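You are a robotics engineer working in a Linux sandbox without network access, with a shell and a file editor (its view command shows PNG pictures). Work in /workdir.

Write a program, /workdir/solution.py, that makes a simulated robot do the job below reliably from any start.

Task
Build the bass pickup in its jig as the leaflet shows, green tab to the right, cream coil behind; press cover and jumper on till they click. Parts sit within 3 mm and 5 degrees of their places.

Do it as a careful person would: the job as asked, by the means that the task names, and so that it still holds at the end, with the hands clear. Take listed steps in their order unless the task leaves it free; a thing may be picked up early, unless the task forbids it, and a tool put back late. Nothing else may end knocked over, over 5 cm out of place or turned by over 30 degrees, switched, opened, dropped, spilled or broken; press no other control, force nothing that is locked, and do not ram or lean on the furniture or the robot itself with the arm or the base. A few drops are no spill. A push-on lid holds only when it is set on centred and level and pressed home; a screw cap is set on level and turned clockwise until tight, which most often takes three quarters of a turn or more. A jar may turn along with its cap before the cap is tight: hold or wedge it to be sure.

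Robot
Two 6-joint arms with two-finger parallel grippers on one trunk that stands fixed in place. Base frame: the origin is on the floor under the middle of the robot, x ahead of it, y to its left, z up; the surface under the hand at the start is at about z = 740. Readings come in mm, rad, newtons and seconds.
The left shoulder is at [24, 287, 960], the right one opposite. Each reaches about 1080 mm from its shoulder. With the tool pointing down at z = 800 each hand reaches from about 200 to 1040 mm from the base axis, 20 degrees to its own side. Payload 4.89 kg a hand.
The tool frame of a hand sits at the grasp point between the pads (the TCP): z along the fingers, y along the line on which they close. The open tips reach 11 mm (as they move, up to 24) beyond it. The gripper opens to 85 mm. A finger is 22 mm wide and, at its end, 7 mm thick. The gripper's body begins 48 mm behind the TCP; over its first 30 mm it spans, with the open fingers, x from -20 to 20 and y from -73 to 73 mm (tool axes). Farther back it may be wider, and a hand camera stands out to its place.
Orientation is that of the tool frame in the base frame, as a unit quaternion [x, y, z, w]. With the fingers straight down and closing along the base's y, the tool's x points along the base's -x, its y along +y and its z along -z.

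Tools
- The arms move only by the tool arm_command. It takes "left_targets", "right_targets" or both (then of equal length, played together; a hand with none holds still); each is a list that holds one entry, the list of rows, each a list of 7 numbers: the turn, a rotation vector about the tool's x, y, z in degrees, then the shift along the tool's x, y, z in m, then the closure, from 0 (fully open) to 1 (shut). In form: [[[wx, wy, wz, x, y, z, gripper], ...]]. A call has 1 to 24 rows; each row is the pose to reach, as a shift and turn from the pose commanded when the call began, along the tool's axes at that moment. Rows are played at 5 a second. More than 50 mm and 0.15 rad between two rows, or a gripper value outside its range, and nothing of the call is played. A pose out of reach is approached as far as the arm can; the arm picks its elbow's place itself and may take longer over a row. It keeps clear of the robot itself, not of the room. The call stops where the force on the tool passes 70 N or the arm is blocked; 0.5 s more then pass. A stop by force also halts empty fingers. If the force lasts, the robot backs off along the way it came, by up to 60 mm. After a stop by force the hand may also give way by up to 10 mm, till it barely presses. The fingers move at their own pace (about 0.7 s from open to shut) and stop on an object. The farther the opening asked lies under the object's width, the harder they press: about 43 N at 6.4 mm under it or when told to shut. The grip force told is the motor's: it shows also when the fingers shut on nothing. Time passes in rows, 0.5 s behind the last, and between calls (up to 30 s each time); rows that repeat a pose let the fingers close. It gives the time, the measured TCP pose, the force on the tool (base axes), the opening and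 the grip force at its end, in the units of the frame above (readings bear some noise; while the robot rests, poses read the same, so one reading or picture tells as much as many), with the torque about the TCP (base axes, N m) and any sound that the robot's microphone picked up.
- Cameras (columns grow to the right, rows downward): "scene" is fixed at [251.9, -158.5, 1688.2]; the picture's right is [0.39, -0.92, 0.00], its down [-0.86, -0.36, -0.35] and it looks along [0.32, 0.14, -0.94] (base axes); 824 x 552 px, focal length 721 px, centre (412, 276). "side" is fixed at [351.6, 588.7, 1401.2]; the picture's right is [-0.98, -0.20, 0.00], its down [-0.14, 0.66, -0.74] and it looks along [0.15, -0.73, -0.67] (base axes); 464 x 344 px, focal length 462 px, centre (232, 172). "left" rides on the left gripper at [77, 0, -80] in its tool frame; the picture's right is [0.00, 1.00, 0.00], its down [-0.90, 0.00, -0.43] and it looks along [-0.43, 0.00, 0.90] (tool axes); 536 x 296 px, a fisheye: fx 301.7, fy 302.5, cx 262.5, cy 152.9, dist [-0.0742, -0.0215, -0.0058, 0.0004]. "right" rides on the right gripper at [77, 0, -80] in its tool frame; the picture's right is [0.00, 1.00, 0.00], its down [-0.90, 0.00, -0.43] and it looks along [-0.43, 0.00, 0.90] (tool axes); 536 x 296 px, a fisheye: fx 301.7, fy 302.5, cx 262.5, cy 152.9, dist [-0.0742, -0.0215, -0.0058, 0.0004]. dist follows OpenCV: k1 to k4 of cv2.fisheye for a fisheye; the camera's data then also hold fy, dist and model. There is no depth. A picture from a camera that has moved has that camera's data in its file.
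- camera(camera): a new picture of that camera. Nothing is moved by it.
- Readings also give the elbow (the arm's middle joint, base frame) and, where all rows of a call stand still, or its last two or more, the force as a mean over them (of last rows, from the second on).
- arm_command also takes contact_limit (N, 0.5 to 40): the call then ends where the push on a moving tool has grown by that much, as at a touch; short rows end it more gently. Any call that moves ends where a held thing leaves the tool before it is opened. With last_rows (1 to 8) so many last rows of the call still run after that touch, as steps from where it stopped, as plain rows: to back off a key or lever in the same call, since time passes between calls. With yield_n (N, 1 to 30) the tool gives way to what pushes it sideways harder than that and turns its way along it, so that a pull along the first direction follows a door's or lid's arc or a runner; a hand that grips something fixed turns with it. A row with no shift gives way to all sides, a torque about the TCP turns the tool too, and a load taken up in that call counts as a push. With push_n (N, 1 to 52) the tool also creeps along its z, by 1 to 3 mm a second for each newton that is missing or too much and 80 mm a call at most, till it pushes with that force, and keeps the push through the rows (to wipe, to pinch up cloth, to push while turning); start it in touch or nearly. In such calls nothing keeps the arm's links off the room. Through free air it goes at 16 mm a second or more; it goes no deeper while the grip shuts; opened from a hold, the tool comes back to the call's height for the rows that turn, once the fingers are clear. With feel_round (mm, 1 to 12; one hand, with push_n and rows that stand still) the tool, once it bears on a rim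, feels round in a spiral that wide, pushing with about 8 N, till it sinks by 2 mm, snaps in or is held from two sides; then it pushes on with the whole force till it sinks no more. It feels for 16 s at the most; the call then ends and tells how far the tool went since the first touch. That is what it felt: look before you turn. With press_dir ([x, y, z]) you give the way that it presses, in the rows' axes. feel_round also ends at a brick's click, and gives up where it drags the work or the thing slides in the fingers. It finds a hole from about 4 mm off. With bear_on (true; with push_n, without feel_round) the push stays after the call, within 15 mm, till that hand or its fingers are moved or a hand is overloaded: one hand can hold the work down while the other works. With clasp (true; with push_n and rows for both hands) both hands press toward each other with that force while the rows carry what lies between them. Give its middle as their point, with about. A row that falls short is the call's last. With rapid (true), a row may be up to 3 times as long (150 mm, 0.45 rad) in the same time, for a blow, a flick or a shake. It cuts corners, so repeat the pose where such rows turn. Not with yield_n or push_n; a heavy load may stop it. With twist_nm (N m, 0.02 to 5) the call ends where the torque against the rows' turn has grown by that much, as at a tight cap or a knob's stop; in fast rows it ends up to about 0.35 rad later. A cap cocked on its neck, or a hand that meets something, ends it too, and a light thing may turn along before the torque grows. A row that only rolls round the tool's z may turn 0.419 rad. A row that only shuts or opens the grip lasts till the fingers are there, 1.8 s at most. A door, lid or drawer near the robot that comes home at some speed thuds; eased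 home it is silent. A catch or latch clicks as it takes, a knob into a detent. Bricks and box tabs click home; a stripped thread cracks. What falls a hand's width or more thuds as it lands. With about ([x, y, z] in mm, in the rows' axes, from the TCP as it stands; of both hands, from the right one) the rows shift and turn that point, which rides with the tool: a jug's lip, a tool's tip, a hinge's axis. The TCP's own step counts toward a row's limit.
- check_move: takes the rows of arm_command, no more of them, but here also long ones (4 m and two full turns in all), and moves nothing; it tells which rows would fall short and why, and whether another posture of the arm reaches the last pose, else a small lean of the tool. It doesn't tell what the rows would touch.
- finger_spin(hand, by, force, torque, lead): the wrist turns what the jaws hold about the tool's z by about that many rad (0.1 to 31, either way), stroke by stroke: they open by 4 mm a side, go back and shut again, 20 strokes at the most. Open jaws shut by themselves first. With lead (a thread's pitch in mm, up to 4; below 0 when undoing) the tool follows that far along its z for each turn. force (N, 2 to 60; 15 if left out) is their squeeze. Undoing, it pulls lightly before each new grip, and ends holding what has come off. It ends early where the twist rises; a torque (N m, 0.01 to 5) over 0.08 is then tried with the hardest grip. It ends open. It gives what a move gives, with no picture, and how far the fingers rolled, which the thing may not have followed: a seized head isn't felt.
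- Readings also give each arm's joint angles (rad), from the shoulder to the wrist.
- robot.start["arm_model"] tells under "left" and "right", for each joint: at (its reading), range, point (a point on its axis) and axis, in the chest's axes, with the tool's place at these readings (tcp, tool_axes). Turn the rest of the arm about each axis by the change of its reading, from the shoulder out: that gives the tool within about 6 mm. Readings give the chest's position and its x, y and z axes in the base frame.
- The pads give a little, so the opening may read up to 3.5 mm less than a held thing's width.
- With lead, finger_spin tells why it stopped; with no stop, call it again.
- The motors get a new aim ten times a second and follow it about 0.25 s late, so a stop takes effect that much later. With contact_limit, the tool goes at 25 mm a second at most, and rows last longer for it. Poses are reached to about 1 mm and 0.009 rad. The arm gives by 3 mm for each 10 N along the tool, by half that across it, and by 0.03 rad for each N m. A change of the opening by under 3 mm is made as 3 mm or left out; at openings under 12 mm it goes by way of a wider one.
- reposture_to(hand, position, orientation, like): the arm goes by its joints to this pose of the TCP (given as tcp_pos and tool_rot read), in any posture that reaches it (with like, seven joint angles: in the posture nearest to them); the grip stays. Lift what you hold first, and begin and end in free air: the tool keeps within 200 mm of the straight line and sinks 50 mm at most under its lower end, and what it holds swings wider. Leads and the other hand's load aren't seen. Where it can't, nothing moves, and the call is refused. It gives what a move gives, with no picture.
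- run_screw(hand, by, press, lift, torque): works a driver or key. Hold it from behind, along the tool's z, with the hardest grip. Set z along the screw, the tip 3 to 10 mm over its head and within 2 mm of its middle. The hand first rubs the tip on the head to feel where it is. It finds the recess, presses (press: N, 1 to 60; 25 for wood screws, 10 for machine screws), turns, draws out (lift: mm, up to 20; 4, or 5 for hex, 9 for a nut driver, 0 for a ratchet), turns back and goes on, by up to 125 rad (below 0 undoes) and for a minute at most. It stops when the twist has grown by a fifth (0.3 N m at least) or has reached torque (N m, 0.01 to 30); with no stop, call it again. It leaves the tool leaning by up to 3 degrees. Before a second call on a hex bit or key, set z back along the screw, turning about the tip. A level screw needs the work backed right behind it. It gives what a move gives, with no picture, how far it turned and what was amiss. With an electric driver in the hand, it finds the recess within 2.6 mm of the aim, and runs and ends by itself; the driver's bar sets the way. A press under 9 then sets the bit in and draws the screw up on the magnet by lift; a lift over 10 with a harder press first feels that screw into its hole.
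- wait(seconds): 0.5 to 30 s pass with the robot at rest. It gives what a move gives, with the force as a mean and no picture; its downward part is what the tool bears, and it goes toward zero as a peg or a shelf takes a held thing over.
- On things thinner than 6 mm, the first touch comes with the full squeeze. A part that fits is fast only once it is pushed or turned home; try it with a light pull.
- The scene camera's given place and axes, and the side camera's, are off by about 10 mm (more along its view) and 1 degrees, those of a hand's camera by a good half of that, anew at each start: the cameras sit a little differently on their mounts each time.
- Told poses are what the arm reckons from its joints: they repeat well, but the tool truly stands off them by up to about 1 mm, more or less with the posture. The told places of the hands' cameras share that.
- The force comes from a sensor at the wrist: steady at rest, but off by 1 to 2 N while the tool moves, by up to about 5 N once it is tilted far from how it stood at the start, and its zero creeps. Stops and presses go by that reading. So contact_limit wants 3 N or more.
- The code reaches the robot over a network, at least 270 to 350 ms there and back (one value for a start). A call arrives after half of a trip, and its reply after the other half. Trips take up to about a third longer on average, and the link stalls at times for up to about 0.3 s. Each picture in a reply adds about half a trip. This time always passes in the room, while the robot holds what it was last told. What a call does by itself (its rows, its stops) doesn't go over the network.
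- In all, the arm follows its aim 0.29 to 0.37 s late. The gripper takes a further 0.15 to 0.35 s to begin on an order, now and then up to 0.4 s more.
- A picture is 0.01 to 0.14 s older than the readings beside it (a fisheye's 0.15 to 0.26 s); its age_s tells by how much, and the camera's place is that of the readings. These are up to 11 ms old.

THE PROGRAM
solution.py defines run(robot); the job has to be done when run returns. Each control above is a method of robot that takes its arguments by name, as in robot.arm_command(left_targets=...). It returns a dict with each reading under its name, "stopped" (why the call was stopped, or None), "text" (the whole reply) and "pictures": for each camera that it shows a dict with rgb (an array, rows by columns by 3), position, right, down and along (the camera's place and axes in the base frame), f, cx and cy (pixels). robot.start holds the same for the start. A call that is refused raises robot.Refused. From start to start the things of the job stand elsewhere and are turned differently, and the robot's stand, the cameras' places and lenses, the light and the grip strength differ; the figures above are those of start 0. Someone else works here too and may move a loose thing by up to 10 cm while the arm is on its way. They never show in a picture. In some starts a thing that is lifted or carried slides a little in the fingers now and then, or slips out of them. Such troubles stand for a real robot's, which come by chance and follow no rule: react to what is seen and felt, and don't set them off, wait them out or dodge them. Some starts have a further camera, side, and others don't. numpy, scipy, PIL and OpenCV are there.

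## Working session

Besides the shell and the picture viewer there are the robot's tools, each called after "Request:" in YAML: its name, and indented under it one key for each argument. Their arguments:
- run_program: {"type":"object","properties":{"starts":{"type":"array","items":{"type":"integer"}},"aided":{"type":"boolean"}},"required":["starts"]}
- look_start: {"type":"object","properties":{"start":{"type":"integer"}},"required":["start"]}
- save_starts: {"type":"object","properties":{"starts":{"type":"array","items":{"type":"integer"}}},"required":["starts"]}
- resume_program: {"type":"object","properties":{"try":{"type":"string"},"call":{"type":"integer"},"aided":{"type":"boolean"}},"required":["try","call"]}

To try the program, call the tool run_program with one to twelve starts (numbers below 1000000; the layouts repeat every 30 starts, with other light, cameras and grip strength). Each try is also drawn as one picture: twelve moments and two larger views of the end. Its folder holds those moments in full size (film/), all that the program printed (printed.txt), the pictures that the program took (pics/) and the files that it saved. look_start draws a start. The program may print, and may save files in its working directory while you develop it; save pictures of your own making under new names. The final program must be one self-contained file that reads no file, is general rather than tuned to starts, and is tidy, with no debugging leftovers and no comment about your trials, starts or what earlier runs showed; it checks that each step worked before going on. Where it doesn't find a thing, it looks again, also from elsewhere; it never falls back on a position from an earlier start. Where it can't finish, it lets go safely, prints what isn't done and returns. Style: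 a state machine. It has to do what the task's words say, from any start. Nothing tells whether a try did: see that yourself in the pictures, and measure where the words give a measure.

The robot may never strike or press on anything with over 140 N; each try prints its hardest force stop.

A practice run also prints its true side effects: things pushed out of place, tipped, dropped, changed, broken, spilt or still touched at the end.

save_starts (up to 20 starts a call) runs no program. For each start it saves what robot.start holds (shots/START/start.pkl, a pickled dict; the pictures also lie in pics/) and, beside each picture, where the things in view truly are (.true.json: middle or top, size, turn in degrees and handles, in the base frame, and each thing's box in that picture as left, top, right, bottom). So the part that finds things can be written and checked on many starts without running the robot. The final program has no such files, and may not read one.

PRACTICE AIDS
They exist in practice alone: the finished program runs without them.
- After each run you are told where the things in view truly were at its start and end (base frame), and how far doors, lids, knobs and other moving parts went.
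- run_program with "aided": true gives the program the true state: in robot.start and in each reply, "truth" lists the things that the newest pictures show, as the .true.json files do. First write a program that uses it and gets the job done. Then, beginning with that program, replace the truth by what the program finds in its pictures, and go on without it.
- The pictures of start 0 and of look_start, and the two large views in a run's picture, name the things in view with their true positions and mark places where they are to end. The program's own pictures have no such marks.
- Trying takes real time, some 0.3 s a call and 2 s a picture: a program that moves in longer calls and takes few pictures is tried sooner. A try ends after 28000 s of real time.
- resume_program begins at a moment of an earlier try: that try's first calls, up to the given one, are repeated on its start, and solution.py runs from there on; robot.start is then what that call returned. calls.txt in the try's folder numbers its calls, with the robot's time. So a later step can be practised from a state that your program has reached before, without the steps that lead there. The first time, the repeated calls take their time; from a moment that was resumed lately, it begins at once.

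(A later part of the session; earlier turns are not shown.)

```bash
cd /workdir && sed -n 1,520p solution.py
```

```text
"""Builds the bass pickup in its jig: plate, magnet, black and cream coil, eight pole pieces, cover and jumper.

The hand cameras are first measured against the empty jig, and then survey the bench. Each part is found by laying
its model on the colour edges in the pictures, gripped where there is room, stood up if it lies on its side, lined
up over its seat by sight, lowered by feel, and pressed home with the finger tips, which also feel its height.
After a setback the hand gets clear, sets down what it holds, and the bench is surveyed anew.

Lengths are in mm and angles in degrees; a pose is a 4 by 4 matrix.
"""
import contextlib
import copy
import itertools
import re
from dataclasses import dataclass

import cv2
import numpy as np
from scipy.optimize import least_squares
from scipy.spatial import ConvexHull
from scipy.spatial.transform import Rotation

CORNERS = ((1, 1), (-1, 1), (-1, -1), (1, -1))
ANY, WOOD, RED, GREEN, BRASS, BLACK, GREY, STEEL, CREAM, COPPER, SLATE, WHITE, HOLE, HIDDEN = range(14)


class Setback(Exception):
    """A step has not worked as it should."""


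def require(condition, trouble):
    if not condition:
        raise Setback(trouble)


# ---------------------------------------------------------------- geometry

def rot(axis, degrees):
    return Rotation.from_euler(axis, degrees, degrees=True).as_matrix()


def frame(position=(0, 0, 0), axes=np.eye(3)):
    pose = np.eye(4)
    pose[:3, :3], pose[:3, 3] = axes, position
    return pose


def shift(x=0.0, y=0.0, z=0.0):
    return frame((x, y, z))


def turn(axis, degrees):
    return frame(axes=rot(axis, degrees))


def nudge(step):
    """The pose of six numbers: a shift in mm and a rotation vector in degrees."""
    return frame(step[:3], cv2.Rodrigues(np.radians(np.array(step[3:6], float)))[0])


def inverse(pose):
    return frame(-pose[:3, 3] @ pose[:3, :3], pose[:3, :3].T)


def apply(pose, points):
    return np.asarray(points, float) @ pose[:3, :3].T + pose[:3, 3]


def unit(vectors):
    return vectors / (np.linalg.norm(vectors, axis=-1, keepdims=True) + 1e-12)


def heading(pose):
    return np.degrees(np.arctan2(pose[1, 0], pose[0, 0]))


def tilt(pose):
    return np.degrees(np.arccos(np.clip(pose[2, 2], -1, 1)))


def wrap(degrees):
    return (degrees + 180) % 360 - 180


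def raised(pose, height):
    return shift(z=height) @ pose


def difference(a, b):
    """Pose b seen from pose a, as the six numbers that nudge takes."""
    step = inverse(a) @ b
    return np.r_[step[:3, 3], Rotation.from_matrix(step[:3, :3]).as_rotvec(degrees=True)]


def distance(a, b):
    return np.linalg.norm(a[:3, 3] - b[:3, 3])


def angle(a, b):
    return np.linalg.norm(difference(a, b)[3:])


class Solid:
    """A convex solid of one colour between two rings of corners."""

    def __init__(self, lower, upper, colour):
        lower, upper = np.array(lower, float), np.array(upper, float)
        self.rings, self.colour = (lower, upper), colour
        corners = np.vstack([lower, upper])
        self.planes = np.unique(np.round(ConvexHull(corners).equations, 4), axis=0)
        self.middle = corners.mean(0)
        self.radius = np.linalg.norm(corners - self.middle, axis=1).max()
        starts = np.vstack([lower, upper, lower])
        ends = np.vstack([np.roll(lower, 1, 0), np.roll(upper, 1, 0), upper])
        points, tangents = [], []
        for a, b in zip(starts, ends):
            length = np.linalg.norm(b - a)
            if length > 0.4:
                count = max(1, round(length / 1.2))
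                points.append(a + np.outer((np.arange(count) + 0.5) / count, b - a))
                tangents.append(np.tile((b - a) / length, (count, 1)))
        self.points, self.tangents = np.vstack(points), np.vstack(tangents)

    def moved(self, pose, colour=None):
        other = copy.copy(self)
        normals = self.planes[:, :3] @ pose[:3, :3].T
        other.planes = np.c_[normals, self.planes[:, 3] - normals @ pose[:3, 3]]
        other.rings = tuple(apply(pose, ring) for ring in self.rings)
        other.middle, other.points = apply(pose, self.middle), apply(pose, self.points)
        other.tangents = self.tangents @ pose[:3, :3].T
        other.colour = colour or self.colour
        return other

    def clearance(self, points):
        """How far points lie outside the solid, at least; below zero inside it."""
        return (points @ self.planes[:, :3].T + self.planes[:, 3]).max(-1)


def prism(outline, low, high, colour):
    outline = np.array(outline, float)
    return Solid(*(np.c_[outline, np.full(len(outline), z)] for z in (low, high)), colour)


def rectangle(xs, ys):
    return [(xs[0], ys[0]), (xs[1], ys[0]), (xs[1], ys[1]), (xs[0], ys[1])]


def box(xs, ys, zs, colour):
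    return prism(rectangle(xs, ys), *zs, colour)


def rounded(half_x, half_y, radius):
    arcs = [(sx, sy, np.radians(90 * k + a)) for k, (sx, sy) in enumerate(CORNERS) for a in (0, 30, 60, 90)]
    return [(sx * (half_x - radius) + radius * np.cos(a), sy * (half_y - radius) + radius * np.sin(a))
            for sx, sy, a in arcs]


def cylinder(x, y, diameter, low, high, colour):
    count = 24 if diameter > 5 else 12
    around = np.arange(count) * 2 * np.pi / count
    radius = diameter / (1 + np.cos(np.pi / count))
    return prism(np.c_[x + radius * np.cos(around), y + radius * np.sin(around)], low, high, colour)


def moved(solids, pose, colour=None):
    return [solid.moved(pose, colour) for solid in solids]


def gap(solids, others, enough):
    """The least distance between two sets of solids, up to enough; below zero where they overlap."""
    least = enough
    for a, b in itertools.product(solids, others):
        if max(a.clearance(b.middle) - b.radius, b.clearance(a.middle) - a.radius) < least:
            least = min(least, a.clearance(b.points[::2]).min(), b.clearance(a.points[::2]).min())
    return least


def cast(solids, origin, rays):
    """Range and colour of the first solid along each unit ray."""
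    ranges, colours = np.full(len(rays), np.inf), np.zeros(len(rays), int)
    for solid in solids:
        to_middle = solid.middle - origin
        near = np.flatnonzero(to_middle @ to_middle - (rays @ to_middle) ** 2 < solid.radius ** 2)
        slope = rays[near] @ solid.planes[:, :3].T + 1e-12
        crossing = -(solid.planes[:, :3] @ origin + solid.planes[:, 3]) / slope
        enter = np.where(slope < 0, crossing, -np.inf).max(1)
        leave = np.where(slope > 0, crossing, np.inf).min(1)
        hit = (enter < leave) & (enter > 0) & (enter < ranges[near])
        ranges[near[hit]], colours[near[hit]] = enter[hit], solid.colour
    return ranges, colours


# ---------------------------------------------------------------- the kit
# Each part has its origin under its middle, x along its length and z up. The jig's origin lies on
# its board between the corner stops, with x toward the green tab (right) and y toward the back.

BOARD_HEIGHT = 14.2
PIN_X, ROW_Y = 41.5, 11.0
POLE_XS = (-28.5, -9.5, 9.5, 28.5)
PLATE_TOP, COIL_SEAT, COIL_HEIGHT, POLE_LENGTH = 3.0, 8.0, 12.0, 22.0


def corner_stop(sx, sy):
    def leg(foot, top):
        return Solid(*([(sx * x, sy * y, z) for x, y in rectangle(*extent)]
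                       for extent, z in ((foot, 0.8), (top, 5.5))), RED)
    return [leg(((34, 56), (25.3, 31)), ((34, 56), (26.7, 31))),
            leg(((50.3, 56), (13, 27)), ((51.7, 56), (13, 27)))]


def holes(rows, height, pole_size, pin_size):
    sizes = [(x, pole_size) for x in POLE_XS] + [(x, pin_size) for x in (-PIN_X, PIN_X)]
    return [cylinder(x, y, size, height - 0.1, height + 0.03, HOLE) for x, size in sizes for y in rows]


def coil(colour):
    return ([prism(rounded(46, 10.5, 6), z, z + 1.5, colour) for z in (0, 10.5)]
            + [prism(rounded(44.5, 9.7, 6), 1.5, 10.5, COPPER)] + holes([0], COIL_HEIGHT, 9.7, 3.6))


def pole(flank):
    """Its flank mirrors what is around. The top's outline is exact only where it does not border on the flank."""
    return [cylinder(0, 0, 9, 0, POLE_LENGTH - 0.6, flank), cylinder(0, 0, 8.4, POLE_LENGTH - 0.6, POLE_LENGTH, STEEL)]


JIG = ([solid for corner in CORNERS for solid in corner_stop(*corner)]
       + [cylinder(72 * sx, 36 * sy, 6.2, 0.6, 1.1, STEEL) for sx, sy in CORNERS])
BOARD = [box((-82, 82), (-46.5, 46.5), (-BOARD_HEIGHT, 0), WOOD)]
BENCH = [box((-350, 350), (-300, 300), (-BOARD_HEIGHT - 20, -BOARD_HEIGHT), WOOD)]
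# The heights at which a part may lie that has dropped onto the assembly.
LEDGES = [box((-50, 50), (-25, 25), (0, height), ANY) for height in (3, 8, 14, 20, 25)]
PLATE = ([box((-49.6, 49.6), (-24.5, 24.5), (0, PLATE_TOP), BRASS), box((49.6, 70), (-11, 11), (1.2, 2.8), GREEN)]
         + [box((36 * sx, 47.5 * sx), (6.5 * sy, 22.3 * sy), (PLATE_TOP, COIL_SEAT), BLACK) for sx, sy in CORNERS]
         + [box((42.5 * sx, 47.5 * sx), (-7, 7), (PLATE_TOP, COIL_SEAT), BLACK) for sx in (-1, 1)]
         + [cylinder(PIN_X * sx, ROW_Y * sy, 3, COIL_SEAT, 25, HIDDEN) for sx, sy in CORNERS])
MAGNET = [box((-42, 42), (-6, 6), (0, 5), GREY)]
POLE, FREE_POLE = pole(HIDDEN), pole(ANY)
COVER = [prism(rounded(50, 25, 3), 0, 20, BLACK)] + holes((-ROW_Y, ROW_Y), 20, 10.4, 4)
# The jumper measures 12 by 15 by 16; its rounded edges make its outline a little smaller.
JUMPER = [box((-5.9, 5.9), (-7.4, 7.4), (0, 15.65), RED)]
LYING_JUMPER = [box((-7.9, 7.9), (-7.4, 7.4), (0, 11.65), RED)]
# Only the upper band of a lying pole looks like steel; its flanks mirror the bench.
LYING_POLE = [box((-11, 11), (-3.2, 3.2), (6.8, 7.8), STEEL)]
RACK = [box((-166, 166), (-15.5, 15.5), (0, 11), WOOD)]
TRAY = [box((-47, 47), (-56, 56), (0, 4), SLATE)] + [box((x - 4, x + 4), (-54, 54), (4, 11), WOOD) for x in (-24, 24)]
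LEAFLET = [Solid(*([(x, y, z) for x, y in rectangle((-214, 214), ys)] for ys, z in (((-4, 200), 0), ((130, 145), 270))),
                 WHITE)]


# ---------------------------------------------------------------- pictures

# Middle and spread of each colour as log brightness, log red/green and log green/blue.
PALETTE = {
    WOOD: ((4.75, 0.26, 0.34), (0.45, 0.055, 0.065)),
    RED: ((4.35, 0.92, 0.07), (0.50, 0.22, 0.14)),
    GREEN: ((4.45, -0.40, 0.28), (0.40, 0.16, 0.11)),
    BRASS: ((5.10, 0.12, 0.40), (0.35, 0.035, 0.07)),
    BLACK: ((3.85, 0.05, 0.03), (0.42, 0.05, 0.06)),
    STEEL: ((4.85, 0.035, 0.025), (0.25, 0.05, 0.06)),
    WHITE: ((5.35, 0.02, 0.03), (0.22, 0.05, 0.06)),
    CREAM: ((5.27, 0.07, 0.18), (0.16, 0.035, 0.05)),
    COPPER: ((3.90, 0.75, 0.70), (0.40, 0.20, 0.24)),
    SLATE: ((4.52, -0.045, -0.045), (0.33, 0.035, 0.045)),
}
# The other colours that a surface takes on in glare or shade, and how much they count.
LOOKS = {
    BLACK: {STEEL: 0.5},
    GREY: {BLACK: 1.0, STEEL: 1.0},
    STEEL: {WHITE: 1.0, BLACK: 0.5},
    WHITE: {STEEL: 1.0, CREAM: 1.0},
    CREAM: {WHITE: 1.0},
    BRASS: {CREAM: 1.0, WHITE: 1.0},
}


def tones(rgb):
    logs = np.log(rgb + 12.0)
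    return np.stack([logs.mean(-1), logs[..., 0] - logs[..., 1], logs[..., 1] - logs[..., 2]], -1)


def balanced(picture_tones):
    """The tones without colour cast and exposure. The bench tells both: no other large area is as warm in hue."""
    samples = picture_tones[::4, ::4].reshape(-1, 3)
    samples = samples[samples[:, 0] >= min(4, np.median(samples[:, 0]))]
    samples = samples[np.argsort(samples[:, 1] + samples[:, 2])]
    wood = np.median(samples[int(0.75 * len(samples)):int(0.92 * len(samples))], axis=0)
    for reach in (0.12, 0.08, 0.06):
        misses = np.linalg.norm(samples[:, 1:] - wood[1:], axis=1)
        wood = np.median(samples[misses <= max(reach, misses.min())], axis=0)
    return picture_tones - wood + np.float32(PALETTE[WOOD][0])


class View:
    """One picture of a hand camera, with the camera's place."""

    def __init__(self, picture, mount=np.zeros(6)):
        u, _, vt = np.linalg.svd(np.array([picture[name] for name in ("right", "down", "along")]).T)
        self.told = frame(picture["position"], u @ vt)
        self.remount(mount)
        self.focal = np.array([picture["f"], picture["fy"]])
        self.centre = np.array([picture["cx"], picture["cy"]])
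        self.distortion = np.r_[picture["dist"][::-1], 1.0]
        self.rgb = cv2.GaussianBlur(picture["rgb"].astype(np.float32), (0, 0), 0.7)
        self.size = np.array(self.rgb.shape[1::-1])
        self.tones = balanced(tones(self.rgb))
        self.colours = self._classify()
        self.tool, self.fingers = None, []

    def remount(self, mount):
        self.pose = self.told @ nudge(mount)
        self.origin = self.pose[:3, 3]
        return self

    def _classify(self):
        shares = np.zeros(self.rgb.shape[:2] + (HIDDEN + 1,), np.float32)
        for colour, (middle, spread) in PALETTE.items():
            miss = (((self.tones - np.float32(middle)) / np.float32(spread)) ** 2).sum(-1)
            shares[..., colour] = (1 + miss / 8) ** -5.5 / np.prod(spread)
        mixing = np.eye(HIDDEN + 1, dtype=np.float32)
        for colour, looks in LOOKS.items():
            mixing[list(looks), colour] = list(looks.values())
        return shares / shares.sum(-1, keepdims=True) @ mixing

    def project(self, points):
        local = (points - self.origin) @ self.pose[:3, :3]
        aside = np.hypot(local[..., 0], local[..., 1]) + 1e-9
        off_axis = np.arctan2(aside, local[..., 2])
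        scale = off_axis * np.polyval(self.distortion, np.minimum(off_axis, 1.2) ** 2) / aside
        return local[..., :2] * scale[..., None] * self.focal + self.centre

    def rays(self, pixels):
        flat = (np.asarray(pixels, float) - self.centre) / self.focal
        radius = off_axis = np.linalg.norm(flat, axis=-1, keepdims=True)
        for _ in range(10):
            off_axis = radius / np.polyval(self.distortion, np.minimum(off_axis, 1.2) ** 2)
        return np.concatenate([unit(flat) * np.sin(off_axis), np.cos(off_axis)], -1) @ self.pose[:3, :3].T

    def on_level(self, pixels, height):
        rays = self.rays(pixels)
        return self.origin + rays * (height - self.origin[2]) / np.minimum(rays[..., 2:], -0.05)

    def shows(self, pixels, margin=2):
        inside = ((pixels > margin) & (pixels < self.size - 1 - margin)).all(-1)
        return inside & (np.linalg.norm((pixels - self.centre) / self.focal, axis=-1) < 0.87)

    def blobs(self, share, smallest):
        """Middle pixel and area of each patch in which the share is above a half."""
        count, _, stats, middles = cv2.connectedComponentsWithStats((share > 0.5).astype(np.uint8))
        return [(middles[k], stats[k, 4]) for k in range(1, count) if stats[k, 4] >= smallest]


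def sample(image, pixels):
    pixels = pixels.astype(np.float32)
    return cv2.remap(image, pixels[..., 0], pixels[..., 1], cv2.INTER_CUBIC, borderMode=cv2.BORDER_REPLICATE)


class Edges:
    """The colour edges that a model should show in a view, and the picture's edges near each."""

    def __init__(self, view, model, pose, reach, others=()):
        self.view = view
        solids = moved(model, pose)
        self._predict(solids, solids + view.fingers + list(others))
        self.points = apply(inverse(pose), self.points)
        self.offsets, self.strengths = np.zeros((2, len(self.points), 3))
        if len(self.points):
            self._search(reach)

    def _predict(self, solids, scene):
        view = self.view
        points = np.vstack([solid.points for solid in solids if solid.colour != HIDDEN])
        tangents = np.vstack([solid.tangents for solid in solids if solid.colour != HIDDEN])
        sight = points - view.origin
        ranges = np.linalg.norm(sight, axis=1)
        across = np.cross(unit(sight), tangents)
        keep = view.shows(view.project(points), 4) & (np.linalg.norm(across, axis=1) > 0.3)
        keep[keep] = cast(scene, view.origin, unit(sight[keep]))[0] > ranges[keep] - 0.6
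        points, sight, across, tangents = points[keep], sight[keep], unit(across[keep]), tangents[keep]
        sides = [cast(scene, view.origin, unit(sight + k * across))[1] for k in (-0.1, 0.1, -0.8, 0.8)]
        keep = (sides[0] != sides[1]) & (np.array(sides) != HIDDEN).all(0)
        keep &= ((sides[0] == sides[2]) | (sides[2] != sides[1])) & ((sides[1] == sides[3]) | (sides[3] != sides[0]))
        self.points, self.before, self.after = points[keep], sides[0][keep], sides[1][keep]
        self.pixels = view.project(self.points)
        self.normals = unit(view.project(self.points + 0.1 * tangents[keep]) - self.pixels)[:, ::-1] * (1, -1)
        sense = ((view.project(self.points + 0.1 * across[keep]) - self.pixels) * self.normals).sum(1)
        self.normals *= np.sign(sense)[:, None]

    def _search(self, reach):
        view, rows = self.view, np.arange(len(self.points))[:, None]
        steps = np.arange(-reach - 2, reach + 2.1, 0.5)
        lines = self.pixels[:, None] + self.normals[:, None] * steps[:, None]
        rgb = sample(view.rgb, lines)
        change = rgb[:, 5:-3] - rgb[:, 3:-5]
        slope = np.hypot(change.mean(-1), 2.5 * change.std(-1))
        level = (rgb[:, 8:] + rgb[:, :-8]).mean(-1) / 2 + 30
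        nearest = np.clip(np.round(lines), 0, view.size - 1).astype(int)
        shares = [view.colours[nearest[..., 1], nearest[..., 0], side[:, None]] for side in (self.before, self.after)]
        lead = shares[0] - shares[1]
        darker = 3 * (rgb[:, :-8] - rgb[:, 8:]).mean(-1) / level
        darker *= ((self.after == HOLE) * 1.0 - (self.before == HOLE))[:, None]
        belief = np.clip(1.5 * np.maximum(lead[:, :-8] - lead[:, 8:], darker), 0, 1)
        score = belief * np.clip(slope / level / 0.08, 0, 1) * view.shows(lines[:, 4:-4])
        left, middle, right = slope[:, :-2], slope[:, 1:-1], slope[:, 2:]
        score = score[:, 1:-1] * ((middle > left) & (middle >= right))
        places = steps[5:-5] + 0.25 * (right - left) / np.maximum(2 * middle - left - right, 1e-6)
        best = np.argsort(-score, axis=1)[:, :3]
        self.strengths = score[rows, best]
        self.offsets = np.where(self.strengths > 0, places[rows, best], 0)

    def displacement(self, pose):
        return ((self.view.project(apply(pose, self.points)) - self.pixels) * self.normals).sum(1)


def align(edges, displacements, spreads, start, reach):
    """The numbers, near zero within their spreads, that best lay the predicted edges on the seen ones.

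    Also gives how well each edge point is matched, from 0 to 1.
    """
    offsets, strengths = (np.vstack([getattr(e, name) for e in edges]) for name in ("offsets", "strengths"))
    rows, numbers, prior = np.arange(len(offsets)), np.array(start, float), np.diag(np.asarray(spreads, float) ** -2)
    now = displacements(numbers)
    slopes = np.stack([(displacements(numbers + step) - now) / 0.01 for step in 0.01 * np.eye(len(numbers))], 1)
    for width in np.geomspace(max(reach / 2, 1), 0.8, 12):
        misses = offsets - (now + slopes @ (numbers - start))[:, None]
        weights = strengths / (1 + (misses / width) ** 2) ** 2
        best = weights.argmax(1)
        weighted = slopes.T * weights[rows, best] / width ** 2
        numbers += np.linalg.solve(weighted @ slopes + prior, weighted @ misses[rows, best] - prior @ numbers)
    return numbers, (strengths * np.exp(-(misses / 1.5) ** 2)).max(1)


def fit(model, guess, views, spreads, reach=8, others=()):
    """The model's pose that best explains the views, and the share of its edges that is seen there.

    spreads tell how far it may be from the guess along and about its own axes (mm, degrees).
    """
    numbers, match = np.zeros(6), 0.0
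    for span in (reach, min(reach, 5), 3):
        pose = guess @ nudge(numbers)
        edges = [Edges(view, model, pose, span, others) for view in views]
        if sum(len(e.points) for e in edges) < 4:
            return guess, 0.0
        numbers, matched = align(
            edges, lambda n: np.concatenate([e.displacement(guess @ nudge(n)) for e in edges]), spreads, numbers, span)
        match = matched.mean()
    return guess @ nudge(numbers), match


# ---------------------------------------------------------------- the hands

FULL_OPENING, FINGER_HALF_WIDTH = 85.0, 11.0
FINGERS_DOWN = np.diag([-1.0, 1.0, -1.0])
CAMERA_PLACE, CAMERA_SIGHT = np.array([77.0, 0.0, -80.0]), unit(np.array([-0.43, 0.0, 0.9]))
HAND_BODY = [box((-38, 38), (-45, 45), (-142, -78), HIDDEN), cylinder(0, 0, 110, -300, -142, HIDDEN),
             box((38, 104), (-22, 22), (-128, -70), HIDDEN)]


def tip_length(opening):
    """How far the finger tips reach beyond the TCP."""
    return np.interp(opening, (0, 12, 21, 34.5, 51, 68.4, 85), (23.8, 24.2, 24.0, 23.2, 20.8, 16.8, 11.0))


def fingers(opening):
    """The fingers in the tool frame."""
    tip, inner = tip_length(opening), opening / 2
    return [box((-half, half), (s * (inner + near), s * (inner + far)), (tip - top, tip - foot), HIDDEN)
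            for s in (-1, 1) for half, near, far, foot, top in
            ((FINGER_HALF_WIDTH, 0, 7.3, 0, 38), (8, 7, 16, 10, 42), (19, 0, 31, 42, 102))]


def pinch(opening, x, height, yaw=0.0, lean=0.0):
    """The tool pose that has the middle of the finger tips at that place.

    At yaw 0 the fingers close along y and the camera is toward -x; a lean above 0 lifts the camera.
    """
    axes = rot("z", yaw) @ rot("y", lean) @ FINGERS_DOWN
    return frame(np.array([x, 0, height]) - axes[:, 2] * tip_length(opening), axes)


def viewpoint(target, span, yaw=0.0, lean=0.0):
    """The tool pose from which the camera looks at the target over that span; straight down at lean 25."""
    axes = rot("z", yaw) @ rot("y", lean) @ FINGERS_DOWN
    return frame(target - axes @ (CAMERA_PLACE + span * CAMERA_SIGHT), axes)


def between(a, b, share):
    return a @ nudge(difference(a, b) * share)


class Hand:
    """One arm with its gripper and camera. Poses are kept in the base frame."""

    def __init__(self, robot, side):
        self.robot, self.side = robot, side
        self.sign = 1 if side == "left" else -1
        self.mount, self.jig = np.zeros(6), None
        self.closure, self.clicked = 0.0, False
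        self._read(robot.start)
        self.aim = self.pose
        self.told_cameras = [difference(self.pose, View(robot.start["pictures"][side]).told)]
        arm = robot.start["arm_model"][side]
        chest = frame(robot.start["chest position"], np.transpose(robot.start["chest axes"]))
        self.shoulder = apply(chest, arm["point"][0])
        self.wrist_offset = np.subtract(arm["tcp"], arm["point"][0]) @ arm["axis"][1]
        self.rest = frame(self.shoulder + (320, 80 * self.sign, 60), FINGERS_DOWN)

    def _read(self, reply):
        def reading(name):
            return np.array(reply[f"{self.side}_{name}"], float)
        self.reply = reply
        self.pose = frame(reading("tcp_pos"), Rotation.from_quat(reading("tool_rot")).as_matrix())
        self.force, self.opening = reading("ft_force"), float(reading("gripper_width"))

    def _play(self, poses, **options):
        """Plays one row for each pose; tells whether the call ran to its end."""
        steps = [difference(self.aim, pose) for pose in poses]
        rows = [[float(value) for value in (*step[3:], *step[:3] / 1000, self.closure)] for step in steps]
        self._read(self.robot.arm_command(**{self.side + "_targets": [rows]}, **options))
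        slack = 1.0 + 0.3 * np.linalg.norm(self.force)
        followed = distance(poses[-1], self.pose) < slack and angle(poses[-1], self.pose) < slack
        self.aim = between(poses[-1], self.pose, 0.4) if followed and not self.reply["stopped"] else self.pose
```

View /workdir/runs/053_start1051/film.png

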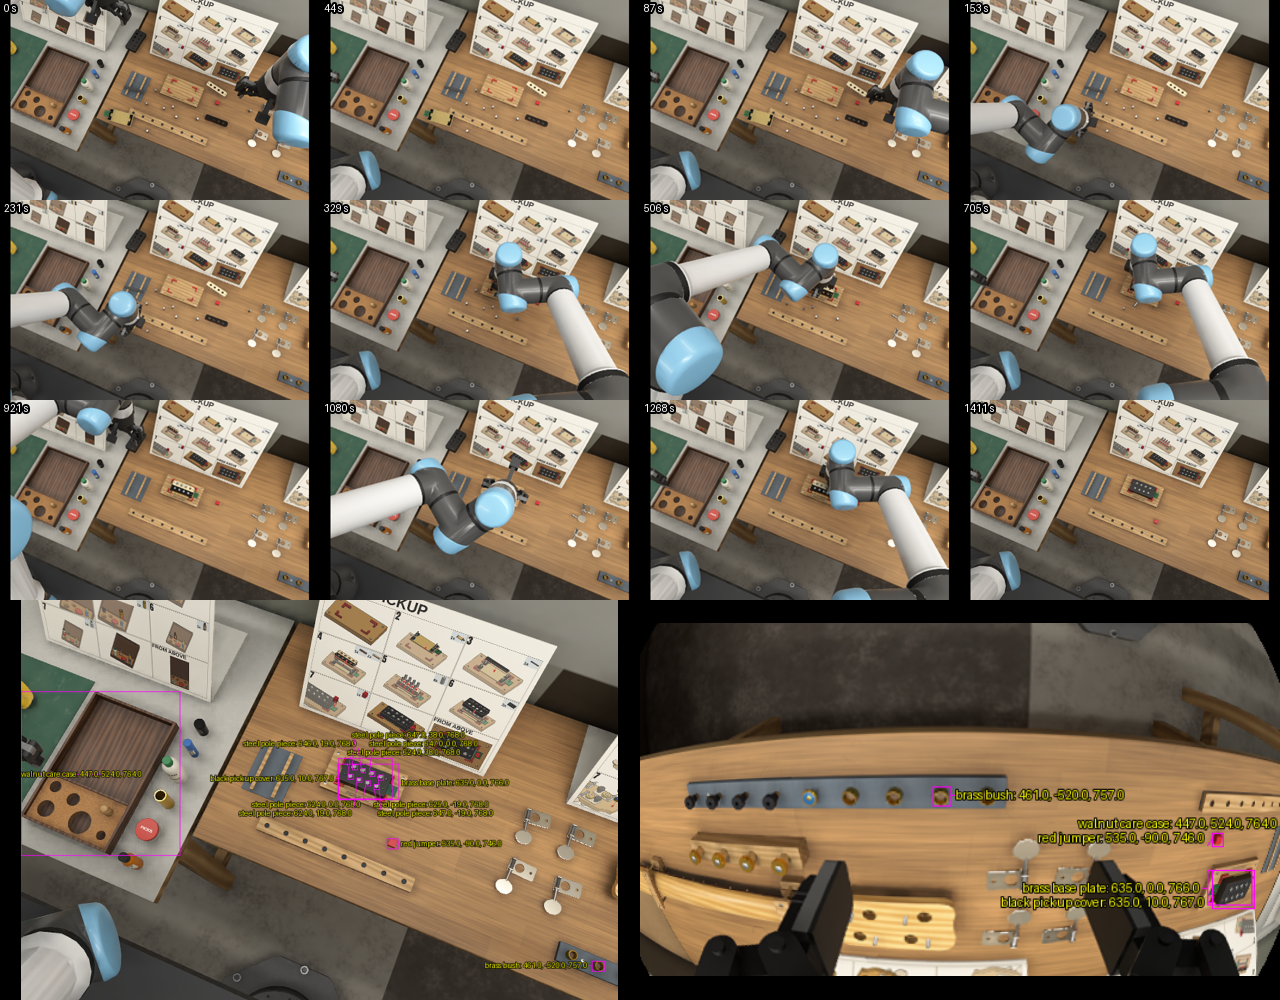

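```bash
cd /workdir && sed -n 520,1010p solution.py
```

```text
        self.aim = between(poses[-1], self.pose, 0.4) if followed and not self.reply["stopped"] else self.pose
        self.clicked |= bool(re.search(r"^heard:.*(snap|click)", self.reply["text"], re.MULTILINE))
        return not self.reply["stopped"]

    def go(self, *goals, pace=40.0, hold=0, **options):
        """Moves in straight lines through the goals; tells whether nothing stopped it."""
        poses, last = [], self.aim
        for goal in goals:
            count = int(np.ceil(max(distance(last, goal) / pace, angle(last, goal) / 8) - 0.001))
            poses += [between(last, goal, (k + 1) / count) for k in range(count)]
            last = goal
        poses += [last] * hold
        return all(self._play(poses[k:k + 24], **options) for k in range(0, len(poses), 24))

    def reach(self, *goals, **options):
        """Moves through free air to the last goal."""
        arrived = self.go(*goals, hold=1, **options)
        require(arrived and distance(self.pose, goals[-1]) < 6 and angle(self.pose, goals[-1]) < 4,
                f"the {self.side} hand did not get where it was sent ({self.reply['stopped'] or 'out of reach'})")

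    def aim_opening(self, opening):
        """Has the fingers go to this opening during the next move."""
        self.closure = float(np.clip(1 - opening / FULL_OPENING, 0, 1))

    def set_opening(self, opening):
        self.aim_opening(opening)
        self.go(hold=5)

    def push(self, force, rows=6, **options):
        """Presses along the fingers."""
        self.go(hold=rows, push_n=force, **options)
        self.aim = self.pose

    def withdraw(self, length):
        """Backs away along the fingers; a rub, or the give of the arm after a push, may cut the first go short."""
        goal = self.aim @ shift(z=-length)
        if not self.go(goal, pace=15) or distance(self.pose, goal) > 2.5:
            self.reach(goal, pace=15)

    def look(self):
        view = View(self.robot.camera(camera=self.side)["pictures"][self.side], self.mount)
        self.told_cameras.append(difference(self.pose, view.told))
        view.tool = view.told @ inverse(nudge(np.median(self.told_cameras, axis=0)))
        view.fingers = moved(fingers(self.opening), view.tool)
        return view

    def bearing(self, position):
        """The heading of the arm's plane with the tool at that position."""
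        x, y = position[:2] - self.shoulder[:2]
        return np.degrees(np.arctan2(y, x) - np.arcsin(np.clip(self.wrist_offset / np.hypot(x, y), -1, 1)))

    def roll(self, pose):
        """How far the wrist is rolled from the middle of its range."""
        return wrap(np.degrees(np.arctan2(-pose[0, 1], pose[1, 1])) - self.bearing(pose[:3, 3]))

    def can_reach(self, pose):
        return abs(self.roll(pose)) < 160 and 300 < np.linalg.norm(pose[:2, 3] - self.shoulder[:2]) < 880

    def travel(self, goal, height, farthest, lean):
        """Goes up, across at that height at least and down; it crosses and turns no farther ahead than that."""
        height = max(height, self.aim[2, 3], goal[2, 3])
        above = [raised(pose, height - pose[2, 3]) for pose in (self.aim, goal)]
        if angle(*above) < 25 and distance(*above) < 90:
            self.reach(*above, goal)
            return
        start, end = (shift(x=min(0, farthest - pose[0, 3])) @ pose for pose in above)
        middle = (start[:3, 3] + end[:3, 3]) / 2
        yaw = self.bearing(middle) + (self.roll(start) + self.roll(end)) / 2
        midway = frame(middle, rot("z", yaw) @ rot("y", lean) @ FINGERS_DOWN)
        self.reach(above[0], start, midway, end, above[1], goal)


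# ---------------------------------------------------------------- finding the jig

STOP_MIDDLES = np.array([(48.0 * sx, 25.0 * sy, 3.0) for sx, sy in CORNERS])


def spot_jig(view, height):
    """The jig's rough pose and the pixels of its four red corner stops, if the view shows them."""
    pixels = np.array([pixel for pixel, _ in view.blobs(view.colours[..., RED], 25)]).reshape(-1, 2)
    spots = view.on_level(pixels, height + 3)[:, :2] @ (1, 1j)
    pattern = STOP_MIDDLES[:, :2] @ (1, 1j)
    best, least = None, 4.0
    for a, b in itertools.permutations(spots, 2):
        middle, twist = (a + b) / 2, (a - b) / (pattern[0] - pattern[2])
        gaps = np.abs(middle + twist * pattern[:, None] - spots)
        if 0.8 < abs(twist) < 1.25 and -twist.imag > abs(twist.real) and gaps.min(1).max() < least:
            pose = frame((middle.real, middle.imag, height), rot("z", np.angle(twist, deg=True)))
            best, least = (pose, pixels[gaps.argmin(1)]), gaps.min(1).max()
    return best


def calibrate(views, height, height_spread):
    """The camera's offset on its mount and the jig's pose, from views of the empty jig."""
    spotted = [(view, found) for view in views if (found := spot_jig(view, height))]
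    require(len(spotted) >= 5, "the jig's corner stops are not all in view")
    guess = spotted[0][1][0]
    spreads = np.array([50, 50, height_spread, 0.03, 0.03, 10, 20, 20, 30, 2, 2, 2])

    def misses(numbers):
        stops = apply(guess @ nudge(numbers), STOP_MIDDLES)
        return np.r_[np.ravel([view.remount(numbers[6:]).project(stops) - pixels for view, (_, pixels) in spotted]),
                     numbers / spreads]

    numbers = least_squares(misses, np.zeros(12), loss="soft_l1").x
    for reach in (5, 3, 3):
        edges = [Edges(view.remount(numbers[6:]), JIG, guess @ nudge(numbers), reach) for view in views]

        def displacements(trial):
            for e in edges:
                e.view.remount(trial[6:])
            return np.concatenate([e.displacement(guess @ nudge(trial)) for e in edges])

        numbers, matched = align(edges, displacements, spreads, numbers, reach)
    require(matched.mean() > 0.5, "the views of the jig do not agree")
    return numbers[6:], guess @ nudge(numbers)


# ---------------------------------------------------------------- the things to find and the steps

@dataclass
class Mark:
    """A patch of one colour as seen from above, weighed by itself and against the band around it."""
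    colour: int
    half_size: tuple
    middle: tuple = (0, 0)
    radius: float = 0.0
    weight: float = 1.0
    contrast: float = 1.0


@dataclass(eq=False)
class Grip:
    """The width between the pads and the tool's pose on the part."""
    width: float
    tool: np.ndarray
    fits: bool = True       # whether the part can be fitted with it, or only be moved to a better place

    def spare(self, lean):
        """The same grip with the hand leaning; the finger tips' lower corner keeps its height."""
        to_tips = shift(z=tip_length(self.width))
        tips = raised(self.tool @ to_tips @ turn("y", lean), FINGER_HALF_WIDTH * abs(np.sin(np.radians(lean))))
        return Grip(self.width, tips @ inverse(to_tips), False)


@dataclass(eq=False)
class Kind:
    """One kind of thing as it rests on the bench. It looks the same after a turn by its period."""
    name: str
    model: list
    top: float
    marks: list
    grips: list = ()
    period: float = 180.0
    may_tilt: bool = False
    tipped: "Kind" = None   # what it becomes when it is tipped onto its +x end
    toppled: "Kind" = None  # what it becomes when it falls over sideways

    def ready(self):
        """The kind that it is when it stands as it is to be fitted."""
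        return self.tipped.ready() if self.tipped else self.toppled or self

    def spare_grips(self):
        return [grip.spare(lean) for lean in (0, 15, -15, 30, -30) for grip in self.grips]


@dataclass(eq=False)
class Thing:
    kind: Kind
    pose: np.ndarray
    quality: float = 0.0
    askew: bool = False     # it may lie on other parts, at any tilt

    def solids(self):
        return moved(self.kind.model, self.pose)

    def overlaps(self, other):
        """Whether the middle of either lies within the outline of the other, seen from above."""
        return any(a.kind.model[0].clearance(np.r_[difference(a.pose, b.pose)[:2], a.kind.model[0].middle[2]]) < 3
                   for a, b in ((self, other), (other, self)))


ALONG_A_BAR = (0, -7, 7, -14, 14, -21, 21)
ROUND = 15.0


def grips(width, height, offsets, yaw=0.0):
    return [Grip(width, turn("z", yaw) @ pinch(width, offset, height)) for offset in offsets]


def on_its_side(kind, mark):
    """That kind of bar standing on a long narrow face, as it may after a fall."""
    height, thickness = kind.grips[0].width, kind.top
    return Kind(f"{kind.name} on its side", moved(kind.model, shift(0, thickness / 2, height / 2) @ turn("x", 90)),
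                height - 1, [mark], grips(thickness, 0.67 * height, ALONG_A_BAR), toppled=kind)


BASE_PLATE = Kind(
    "base plate", PLATE, 5,
    [Mark(GREEN, (10, 11), (60, 0), weight=0.4, contrast=0.15), Mark(BRASS, (34, 22), weight=0.2, contrast=0)]
    + [Mark(BLACK, (5, 21), (42 * s, 0), weight=0.2, contrast=0.1) for s in (-1, 1)],
    grips(25, 9.5, [PIN_X]) + grips(25, 9.5, [PIN_X], 180), period=360, may_tilt=True)
BAR_MAGNET = Kind("bar magnet", MAGNET, 5, [Mark(GREY, (42, 6))], grips(12, 0.5, ALONG_A_BAR))
BLACK_COIL = Kind("black coil", coil(BLACK), 12, [Mark(BLACK, (46, 10.5), radius=6)], grips(21, 6, ALONG_A_BAR))
CREAM_COIL = Kind("cream coil", coil(CREAM), 12, [Mark(CREAM, (46, 10.5), radius=6)], grips(21, 6, ALONG_A_BAR))
STANDING_POLE = Kind("pole piece", POLE, 22, [Mark(STEEL, (4.2, 4.2), radius=4.2)],
                     grips(9, 12.5, (0, -4, 4)) + grips(9, 16, (0, -4, 4)), period=ROUND)
PICKUP_COVER = Kind("cover", COVER, 20, [Mark(BLACK, (50, 25), radius=3)],
                    grips(50, 6, ALONG_A_BAR + (-30, 30)) + grips(50, 12, ALONG_A_BAR + (-30, 30)))
STANDING_JUMPER = Kind("jumper", JUMPER, 16, [], grips(15, 6, [-4]))
POLE_ON_SIDE = Kind("lying pole piece", LYING_POLE, 7, [Mark(STEEL, (11, 3))],
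                    grips(9, 1, (0, -6, 6)) + grips(22, 1, (0, -5, 5), 90), tipped=STANDING_POLE)
JUMPER_ON_SIDE = Kind("lying jumper", LYING_JUMPER, 12, [Mark(RED, (8, 7.5))],
                      grips(15, 3, (0, -4, 4, -8, 8)) + grips(16, 3, (0, -4, 4, -8, 8), 90), tipped=STANDING_JUMPER)
# A jumper on any of its four narrow faces; from above they look alike.
JUMPER_ON_EDGE = Kind("jumper on edge", JUMPER, 16, [], JUMPER_ON_SIDE.grips, tipped=JUMPER_ON_SIDE)
SOUGHT_KINDS = (BASE_PLATE, BAR_MAGNET, BLACK_COIL, CREAM_COIL, STANDING_POLE, POLE_ON_SIDE, PICKUP_COVER,
                JUMPER_ON_SIDE, on_its_side(BAR_MAGNET, Mark(GREY, (42, 2.5))),
                *(on_its_side(kind, Mark(COPPER, (42, 4.5), weight=2)) for kind in (BLACK_COIL, CREAM_COIL)))

STANDING_LEAFLET = Kind(
    "leaflet", LEAFLET, 2,
    [Mark(WHITE, (208, 3), (0, 4), weight=0.35, contrast=0), Mark(WOOD, (208, 4), (0, -5), weight=0.35, contrast=0)]
    + [Mark(colour, (5, 3), (x * s, 4), weight=0.075, contrast=0)
       for colour, x in ((WHITE, 204), (WOOD, 217)) for s in (-1, 1)])
POLE_RACK = Kind("rack", RACK, 11, [Mark(WOOD, (4.5, 4.5), (x, 0), 4.5, -1 / 8, -1 / 8) for x in range(-147, 148, 42)])
PARTS_TRAY = Kind("tray", TRAY, 4, [Mark(SLATE, (46, 55), weight=2), Mark(WOOD, (46, 55), weight=-0.5, contrast=0)])


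@dataclass(eq=False)
class Step:
    """One part of the leaflet. Heights count from the part's seat."""
    kind: Kind
    seat: np.ndarray
    entry: float            # where the part begins to go into or onto its guide
    release: float          # where the fingers let go of it
    press: Grip             # where the finger tips then bear on it
    play: float = 1.3       # how far short of the release it may come to a stop
    clicks: bool = False
    guide: "Step" = None


def leaflet_steps():
    def on_top(height, opening=0, x=0):
        return Grip(opening, pinch(opening, x, height))

    coils = [Step(kind, shift(0, y, COIL_SEAT), 17, 7, on_top(COIL_HEIGHT))
             for kind, y in ((BLACK_COIL, -ROW_Y), (CREAM_COIL, ROW_Y))]
    poles = [Step(STANDING_POLE, shift(x, row.seat[1, 3], PLATE_TOP), 17, 5.5, on_top(POLE_LENGTH), guide=row)
             for row in coils for x in POLE_XS]
    return [Step(BASE_PLATE, np.eye(4), 5.5, 0, on_top(PLATE_TOP), 1.8),
            Step(BAR_MAGNET, shift(z=PLATE_TOP), 5, 0, on_top(5)), *coils, *poles,
            Step(PICKUP_COVER, shift(z=PLATE_TOP), 22, 0, on_top(20, 36), 3, clicks=True),
            Step(STANDING_JUMPER, shift(60, 0, PLATE_TOP), 8, 0, on_top(16, x=-4), 3, clicks=True)]


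# ---------------------------------------------------------------- searching the bench

OWN_HALF_WIDTH = 308.0      # farther from the jig, the neighbours have their things
CELL = 1.5


def supports(kind, places, ground):
    """Each height of the ground's solids, and at which of the places that kind of thing may rest on it."""
    heights = {}
    for solid in ground:
        near = solid.clearance(places * (1, 1, 0) + solid.middle * (0, 0, 1)) < kind.model[0].radius
        if near.any():
            top = round(solid.rings[1][:, 2].mean(), 1)
            heights[top] = heights.get(top, False) | near
    return heights


class BenchMap:
    """The colours of the bench from above, blended from many views; sharp for all that lies at the height asked."""

    def __init__(self, views, jig, hidden=()):
        self.views, self.bench = views, jig @ shift(z=-BOARD_HEIGHT)
        self.cells = np.stack(np.meshgrid(np.arange(-330, 330, CELL), np.arange(-270, 200, CELL)), -1)
        self.places = apply(self.bench, np.dstack([self.cells, np.zeros(self.cells.shape[:2])]))
        self.weights = [self._weights(view, list(hidden)) for view in views]
        self.layers = {}
        self.area = self._bench_area()

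    @staticmethod
    def _weights(view, hidden):
        """How much each pixel counts: more the more steeply it looks down, nothing where the bench is hidden."""
        pixels = np.stack(np.meshgrid(*(np.arange(1, size, 3) for size in view.size)), -1)
        rays = view.rays(pixels)
        free = np.isinf(cast(view.fingers + hidden, view.origin, rays.reshape(-1, 3))[0]).reshape(rays.shape[:2])
        free = cv2.erode((free & view.shows(pixels)).astype(np.uint8), np.ones((3, 3)))
        weights = free * np.clip(-rays[..., 2] - 0.6, 0, 1) ** 2
        return cv2.resize(weights.astype(np.float32), tuple(map(int, view.size)))

    def _bench_area(self):
        """The cells behind the front edge of the wooden top and between its sides."""
        wood, from_first = self.layer(WOOD, self.bench[2, 3]) > 0.5, np.logical_or.accumulate
        rows, columns = wood.mean(1) > 0.5, (wood.mean(0) > 0.4) & (np.abs(self.cells[0, :, 0]) < OWN_HALF_WIDTH)
        area = np.outer(from_first(rows), from_first(columns) & from_first(columns[::-1])[::-1])
        return cv2.erode(area.astype(np.uint8), np.ones((3, 3)))

    def contains(self, thing):
        place = difference(self.bench, thing.pose)[:3]
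        return place[2] > -5 and sample(self.area, (place[None, None, :2] - self.cells[0, 0]) / CELL)[0, 0] > 0

    def layer(self, colour, height):
        if (colour, height) not in self.layers:
            points = self.places[::8, ::8] * (1, 1, 0) + (0, 0, height)
            rows, columns = np.indices(self.cells.shape[:2], np.float32) / 8
            total = np.zeros(self.cells.shape[:2] + (2,), np.float32)
            for view, weights in zip(self.views, self.weights):
                pixels = cv2.remap(view.project(points).astype(np.float32), columns, rows, cv2.INTER_LINEAR)
                weighted = np.dstack([view.colours[..., colour] * weights, weights])
                total += cv2.remap(weighted, pixels, None, cv2.INTER_LINEAR)
            self.layers[colour, height] = total[..., 0] / (total[..., 1] + 1e-3)
        return self.layers[colour, height]

    @staticmethod
    def _templates(marks, degrees):
        span = int(max(np.hypot(*np.add(np.abs(mark.middle), mark.half_size)) for mark in marks) / CELL) + 5
        places = np.stack(np.meshgrid(*[np.arange(-span, span + 1) * CELL] * 2), -1) @ rot("z", degrees)[:2, :2]
        templates = {}
        for mark in marks:
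            beyond = np.abs(places - mark.middle) - mark.half_size + mark.radius
            outside = np.linalg.norm(np.maximum(beyond, 0), axis=-1) + np.minimum(beyond.max(-1), 0) - mark.radius
            patch, band = np.clip(0.5 - outside / CELL, 0, 1), np.clip(2.2 - np.abs(outside - 4) / CELL, 0, 1)
            template = mark.weight * patch / patch.sum() - mark.contrast * band / band.sum()
            templates[mark.colour] = templates.get(mark.colour, 0) + template.astype(np.float32)
        return templates

    def sightings(self, kind, headings, ground, most):
        """The places where the map looks most like that kind of thing, the best first."""
        scores, choices = np.zeros(self.cells.shape[:2]), np.zeros(self.cells.shape)
        heights = supports(kind, self.places, ground)
        for degrees in headings:
            templates = self._templates(kind.marks, degrees)
            for height, near in heights.items():
                score = self.area * near * sum(cv2.filter2D(self.layer(colour, height + kind.top), -1, template)
                                               for colour, template in templates.items())
                choices[score > scores] = degrees, height - self.bench[2, 3]
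                scores = np.maximum(scores, score)
        found = []
        while len(found) < most and scores.max() > 0.3:
            peak = np.unravel_index(scores.argmax(), scores.shape)
            degrees, support = choices[peak]
            found.append(Thing(kind, self.bench @ shift(*self.cells[peak], support) @ turn("z", degrees), scores[peak]))
            scores[np.linalg.norm(self.cells - self.cells[peak], axis=-1) < max(12, 0.6 * kind.model[0].radius)] = 0
        return found

    def best_views(self, thing, count):
        middle = apply(thing.pose, (0, 0, thing.kind.top))
        merits = [sample(weights, np.clip(view.project(middle), 0, view.size)[None, None])[0, 0]
                  for view, weights in zip(self.views, self.weights)]
        return [self.views[k] for k in np.argsort(merits)[::-1][:count] if merits[k] > 0.002]


def beds(outline, ground):
    """The heights at which a level thing with that outline may lie: on the highest solid that is under it."""
    tops = np.array([solid.rings[1][:, 2].mean() for solid in ground])
    gaps = np.array([(outline[:, :2] @ walls[:, :2].T + walls[:, 3]).max(1).min()
                     for walls in (solid.planes[np.abs(solid.planes[:, 2]) < 0.5] for solid in ground)])
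    return np.unique(tops[(gaps < 2) & (tops >= tops[gaps < -3].max(initial=-np.inf))].round(1))


def refine(thing, views, ground, reach):
    """The thing at the pose that the views show; its quality is the share of its edges that is seen."""
    kind = thing.kind
    model, spin = (FREE_POLE, 0.01) if kind is STANDING_POLE else (kind.model, 6)
    may_tilt = kind.may_tilt or thing.askew and kind.model[0].radius > 20
    lean = 8 if may_tilt else 0.02
    pose = thing.pose
    for _ in range(1 + may_tilt):
        pose, match = fit(model, pose, views, (4, 4, 5 if len(views) > 1 else 0.3, lean, lean, spin), reach)
    misses = beds(apply(pose, kind.model[0].points), ground) - pose[2, 3]
    miss = min(misses, key=abs, default=np.inf)
    if tilt(pose) < 2.5 and abs(miss) < (2 if len(misses) > 1 else 9) and not thing.askew:
        level = frame(pose[:3, 3] + (0, 0, miss), rot("z", heading(pose)))
        pose, match = fit(model, level, views, (2, 2, 0.1, 0.02, 0.02, spin), 4)
    return Thing(kind, pose, match, thing.askew)


def find_fixtures(views, jig):
    """The leaflet, the rack and the tray, as far as they are seen."""
    bench = BenchMap(views, jig)
    return [thing for kind in (STANDING_LEAFLET, POLE_RACK, PARTS_TRAY)
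            for thing in bench.sightings(kind, np.arange(-6, 6.1, 1), moved(BENCH, jig), 1)]


def find_parts(bench, wanted, ground, doubts, askew=False):
    """The loose parts. wanted lists the kind of each; doubts tells how often a thing was sought there in vain."""
    candidates = []
    for kind in SOUGHT_KINDS:
        if kind.ready() in wanted:
            headings = [0] if kind.period == ROUND else np.arange(0, kind.period, 7.5)
            for sighting in bench.sightings(kind, headings, ground, 6 + wanted.count(kind)):
                if seen_in := bench.best_views(sighting, 4):
                    sighting.askew = askew or doubts(sighting) > 1
                    thing = refine(sighting, seen_in, ground, 6)
                    thing.quality *= sighting.quality
                    if thing.quality > 0.15 and bench.contains(thing):
                        candidates.append(thing)
    found, wanted = [], list(wanted)
    for thing in sorted(candidates, key=lambda c: (c.kind.ready() is STANDING_POLE, -c.quality * 0.5 ** doubts(c))):
        if thing.kind.ready() in wanted and not any(map(thing.overlaps, found)):
            found.append(thing)
            wanted.remove(thing.kind.ready())
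    return found


# ---------------------------------------------------------------- tipping a part, and the jumper's holes

PICK_LEAN = 55.0


def tipping(kind):
    """How a part is tipped onto its +x end: the grip's width, the tool's pose before, and the hold afterward."""
    half_length, width = kind.tipped.top / 2, kind.tipped.grips[0].width
    half_thickness = kind.tipped.model[0].rings[0][:, 0].max()
    before = pinch(width, half_length - 8.4, 9.7, 180, PICK_LEAN)
    return width, before, inverse(before) @ shift(half_length, 0, half_thickness) @ turn("y", -90)


def face_viewpoint(pose):
    """The tool pose for a close, low look at the lying jumper's +x face."""
    return pose @ raised(viewpoint(np.array([8, 0, 6.0]), 65, 180, PICK_LEAN - 90), 24)


def hole_contrast(view, pose):
    """How much darker the lying jumper's +x face is where its two holes would be."""
    across, up = np.meshgrid(np.arange(-7, 7.01, 0.25), np.arange(2, 10.01, 0.25))
    points = apply(pose, np.dstack([np.full_like(up, 8), across, up]))
    face = np.log(sample(view.rgb[..., 0], view.project(points)) + 12)
    dips = cv2.GaussianBlur(face, (0, 0), 7) - cv2.GaussianBlur(face, (0, 0), 2.5)
    return max(min(dips[row, column - 12], dips[row, column + 12]) for row in range(11, 22) for column in range(25, 32))


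def jumper_guesses(pose, askew=False):
    """The ways in which the jumper may rest at that place, beginning with the one that the pose tells."""
    return [Thing(kind, pose @ turn("z", degrees), askew=askew)
            for kind in (JUMPER_ON_SIDE, JUMPER_ON_EDGE) for degrees in (0, 90)]


def guesses(part):
    """The ways in which a part may rest that a first sighting can't tell apart."""
    if part.kind in (JUMPER_ON_SIDE, JUMPER_ON_EDGE):
        return jumper_guesses(part.pose, part.askew)
    offsets = ALONG_A_BAR if part.kind.ready() is BAR_MAGNET else [0]
    return [Thing(part.kind, part.pose @ shift(offset), askew=part.askew) for offset in offsets]


# ---------------------------------------------------------------- the job

SPARE_OPENING = 7.0
SEAT_SPREADS = (0.6, 0.6, 0.1, 0.02, 0.02, 0.4)
MOST_SETBACKS = 9           # in any one step of the leaflet
# Where a pole piece is tried: on a sunflower spiral around the place at which its hole is seen, densest in the middle.
PROBES = [0.22 * k ** 0.75 * np.array([np.cos(2.4 * k), 0.65 * np.sin(2.4 * k)]) for k in range(36)]
NEIGHBOURS_SPACE = box((-600, -345), (-300, 300), (-15, 84), HIDDEN)


def hand_solids(opening, tool):
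    return moved(fingers(opening) + HAND_BODY, tool)


class Job:
    """The state machine. Each state is a method that returns the next state."""

    def __init__(self, robot):
        self.hands = [Hand(robot, side) for side in ("left", "right")]
        self.hand = None                    # the hand at work; the other one rests
        self.steps, self.built = leaflet_steps(), []
        self.bench_height = robot.start["chest position"][2] - 220.0
        self.fixtures, self.loose = [], []
        self.missed, self.blocked = [], []  # things that were not where they seemed; tool poses that met something
        self.part = self.grip = None
        self.hold = self.home = None        # the held part in the tool frame; the tool's pose with the part seated
        self.surveys = self.setbacks = 0

    # ---- what is where

    def assembly(self, steps=None):
        return [solid for step in (self.built if steps is None else steps)
                for solid in moved(step.kind.model, step.seat)]

    def obstacles(self):
        """All that the hand has to keep off, but for the part in work."""
        things = [thing for thing in self.fixtures + self.loose if thing is not self.part]
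        return ([solid for thing in things for solid in thing.solids()]
                + moved(JIG + BOARD + self.assembly() + [NEIGHBOURS_SPACE], self.hand.jig))

    def ground(self):
```

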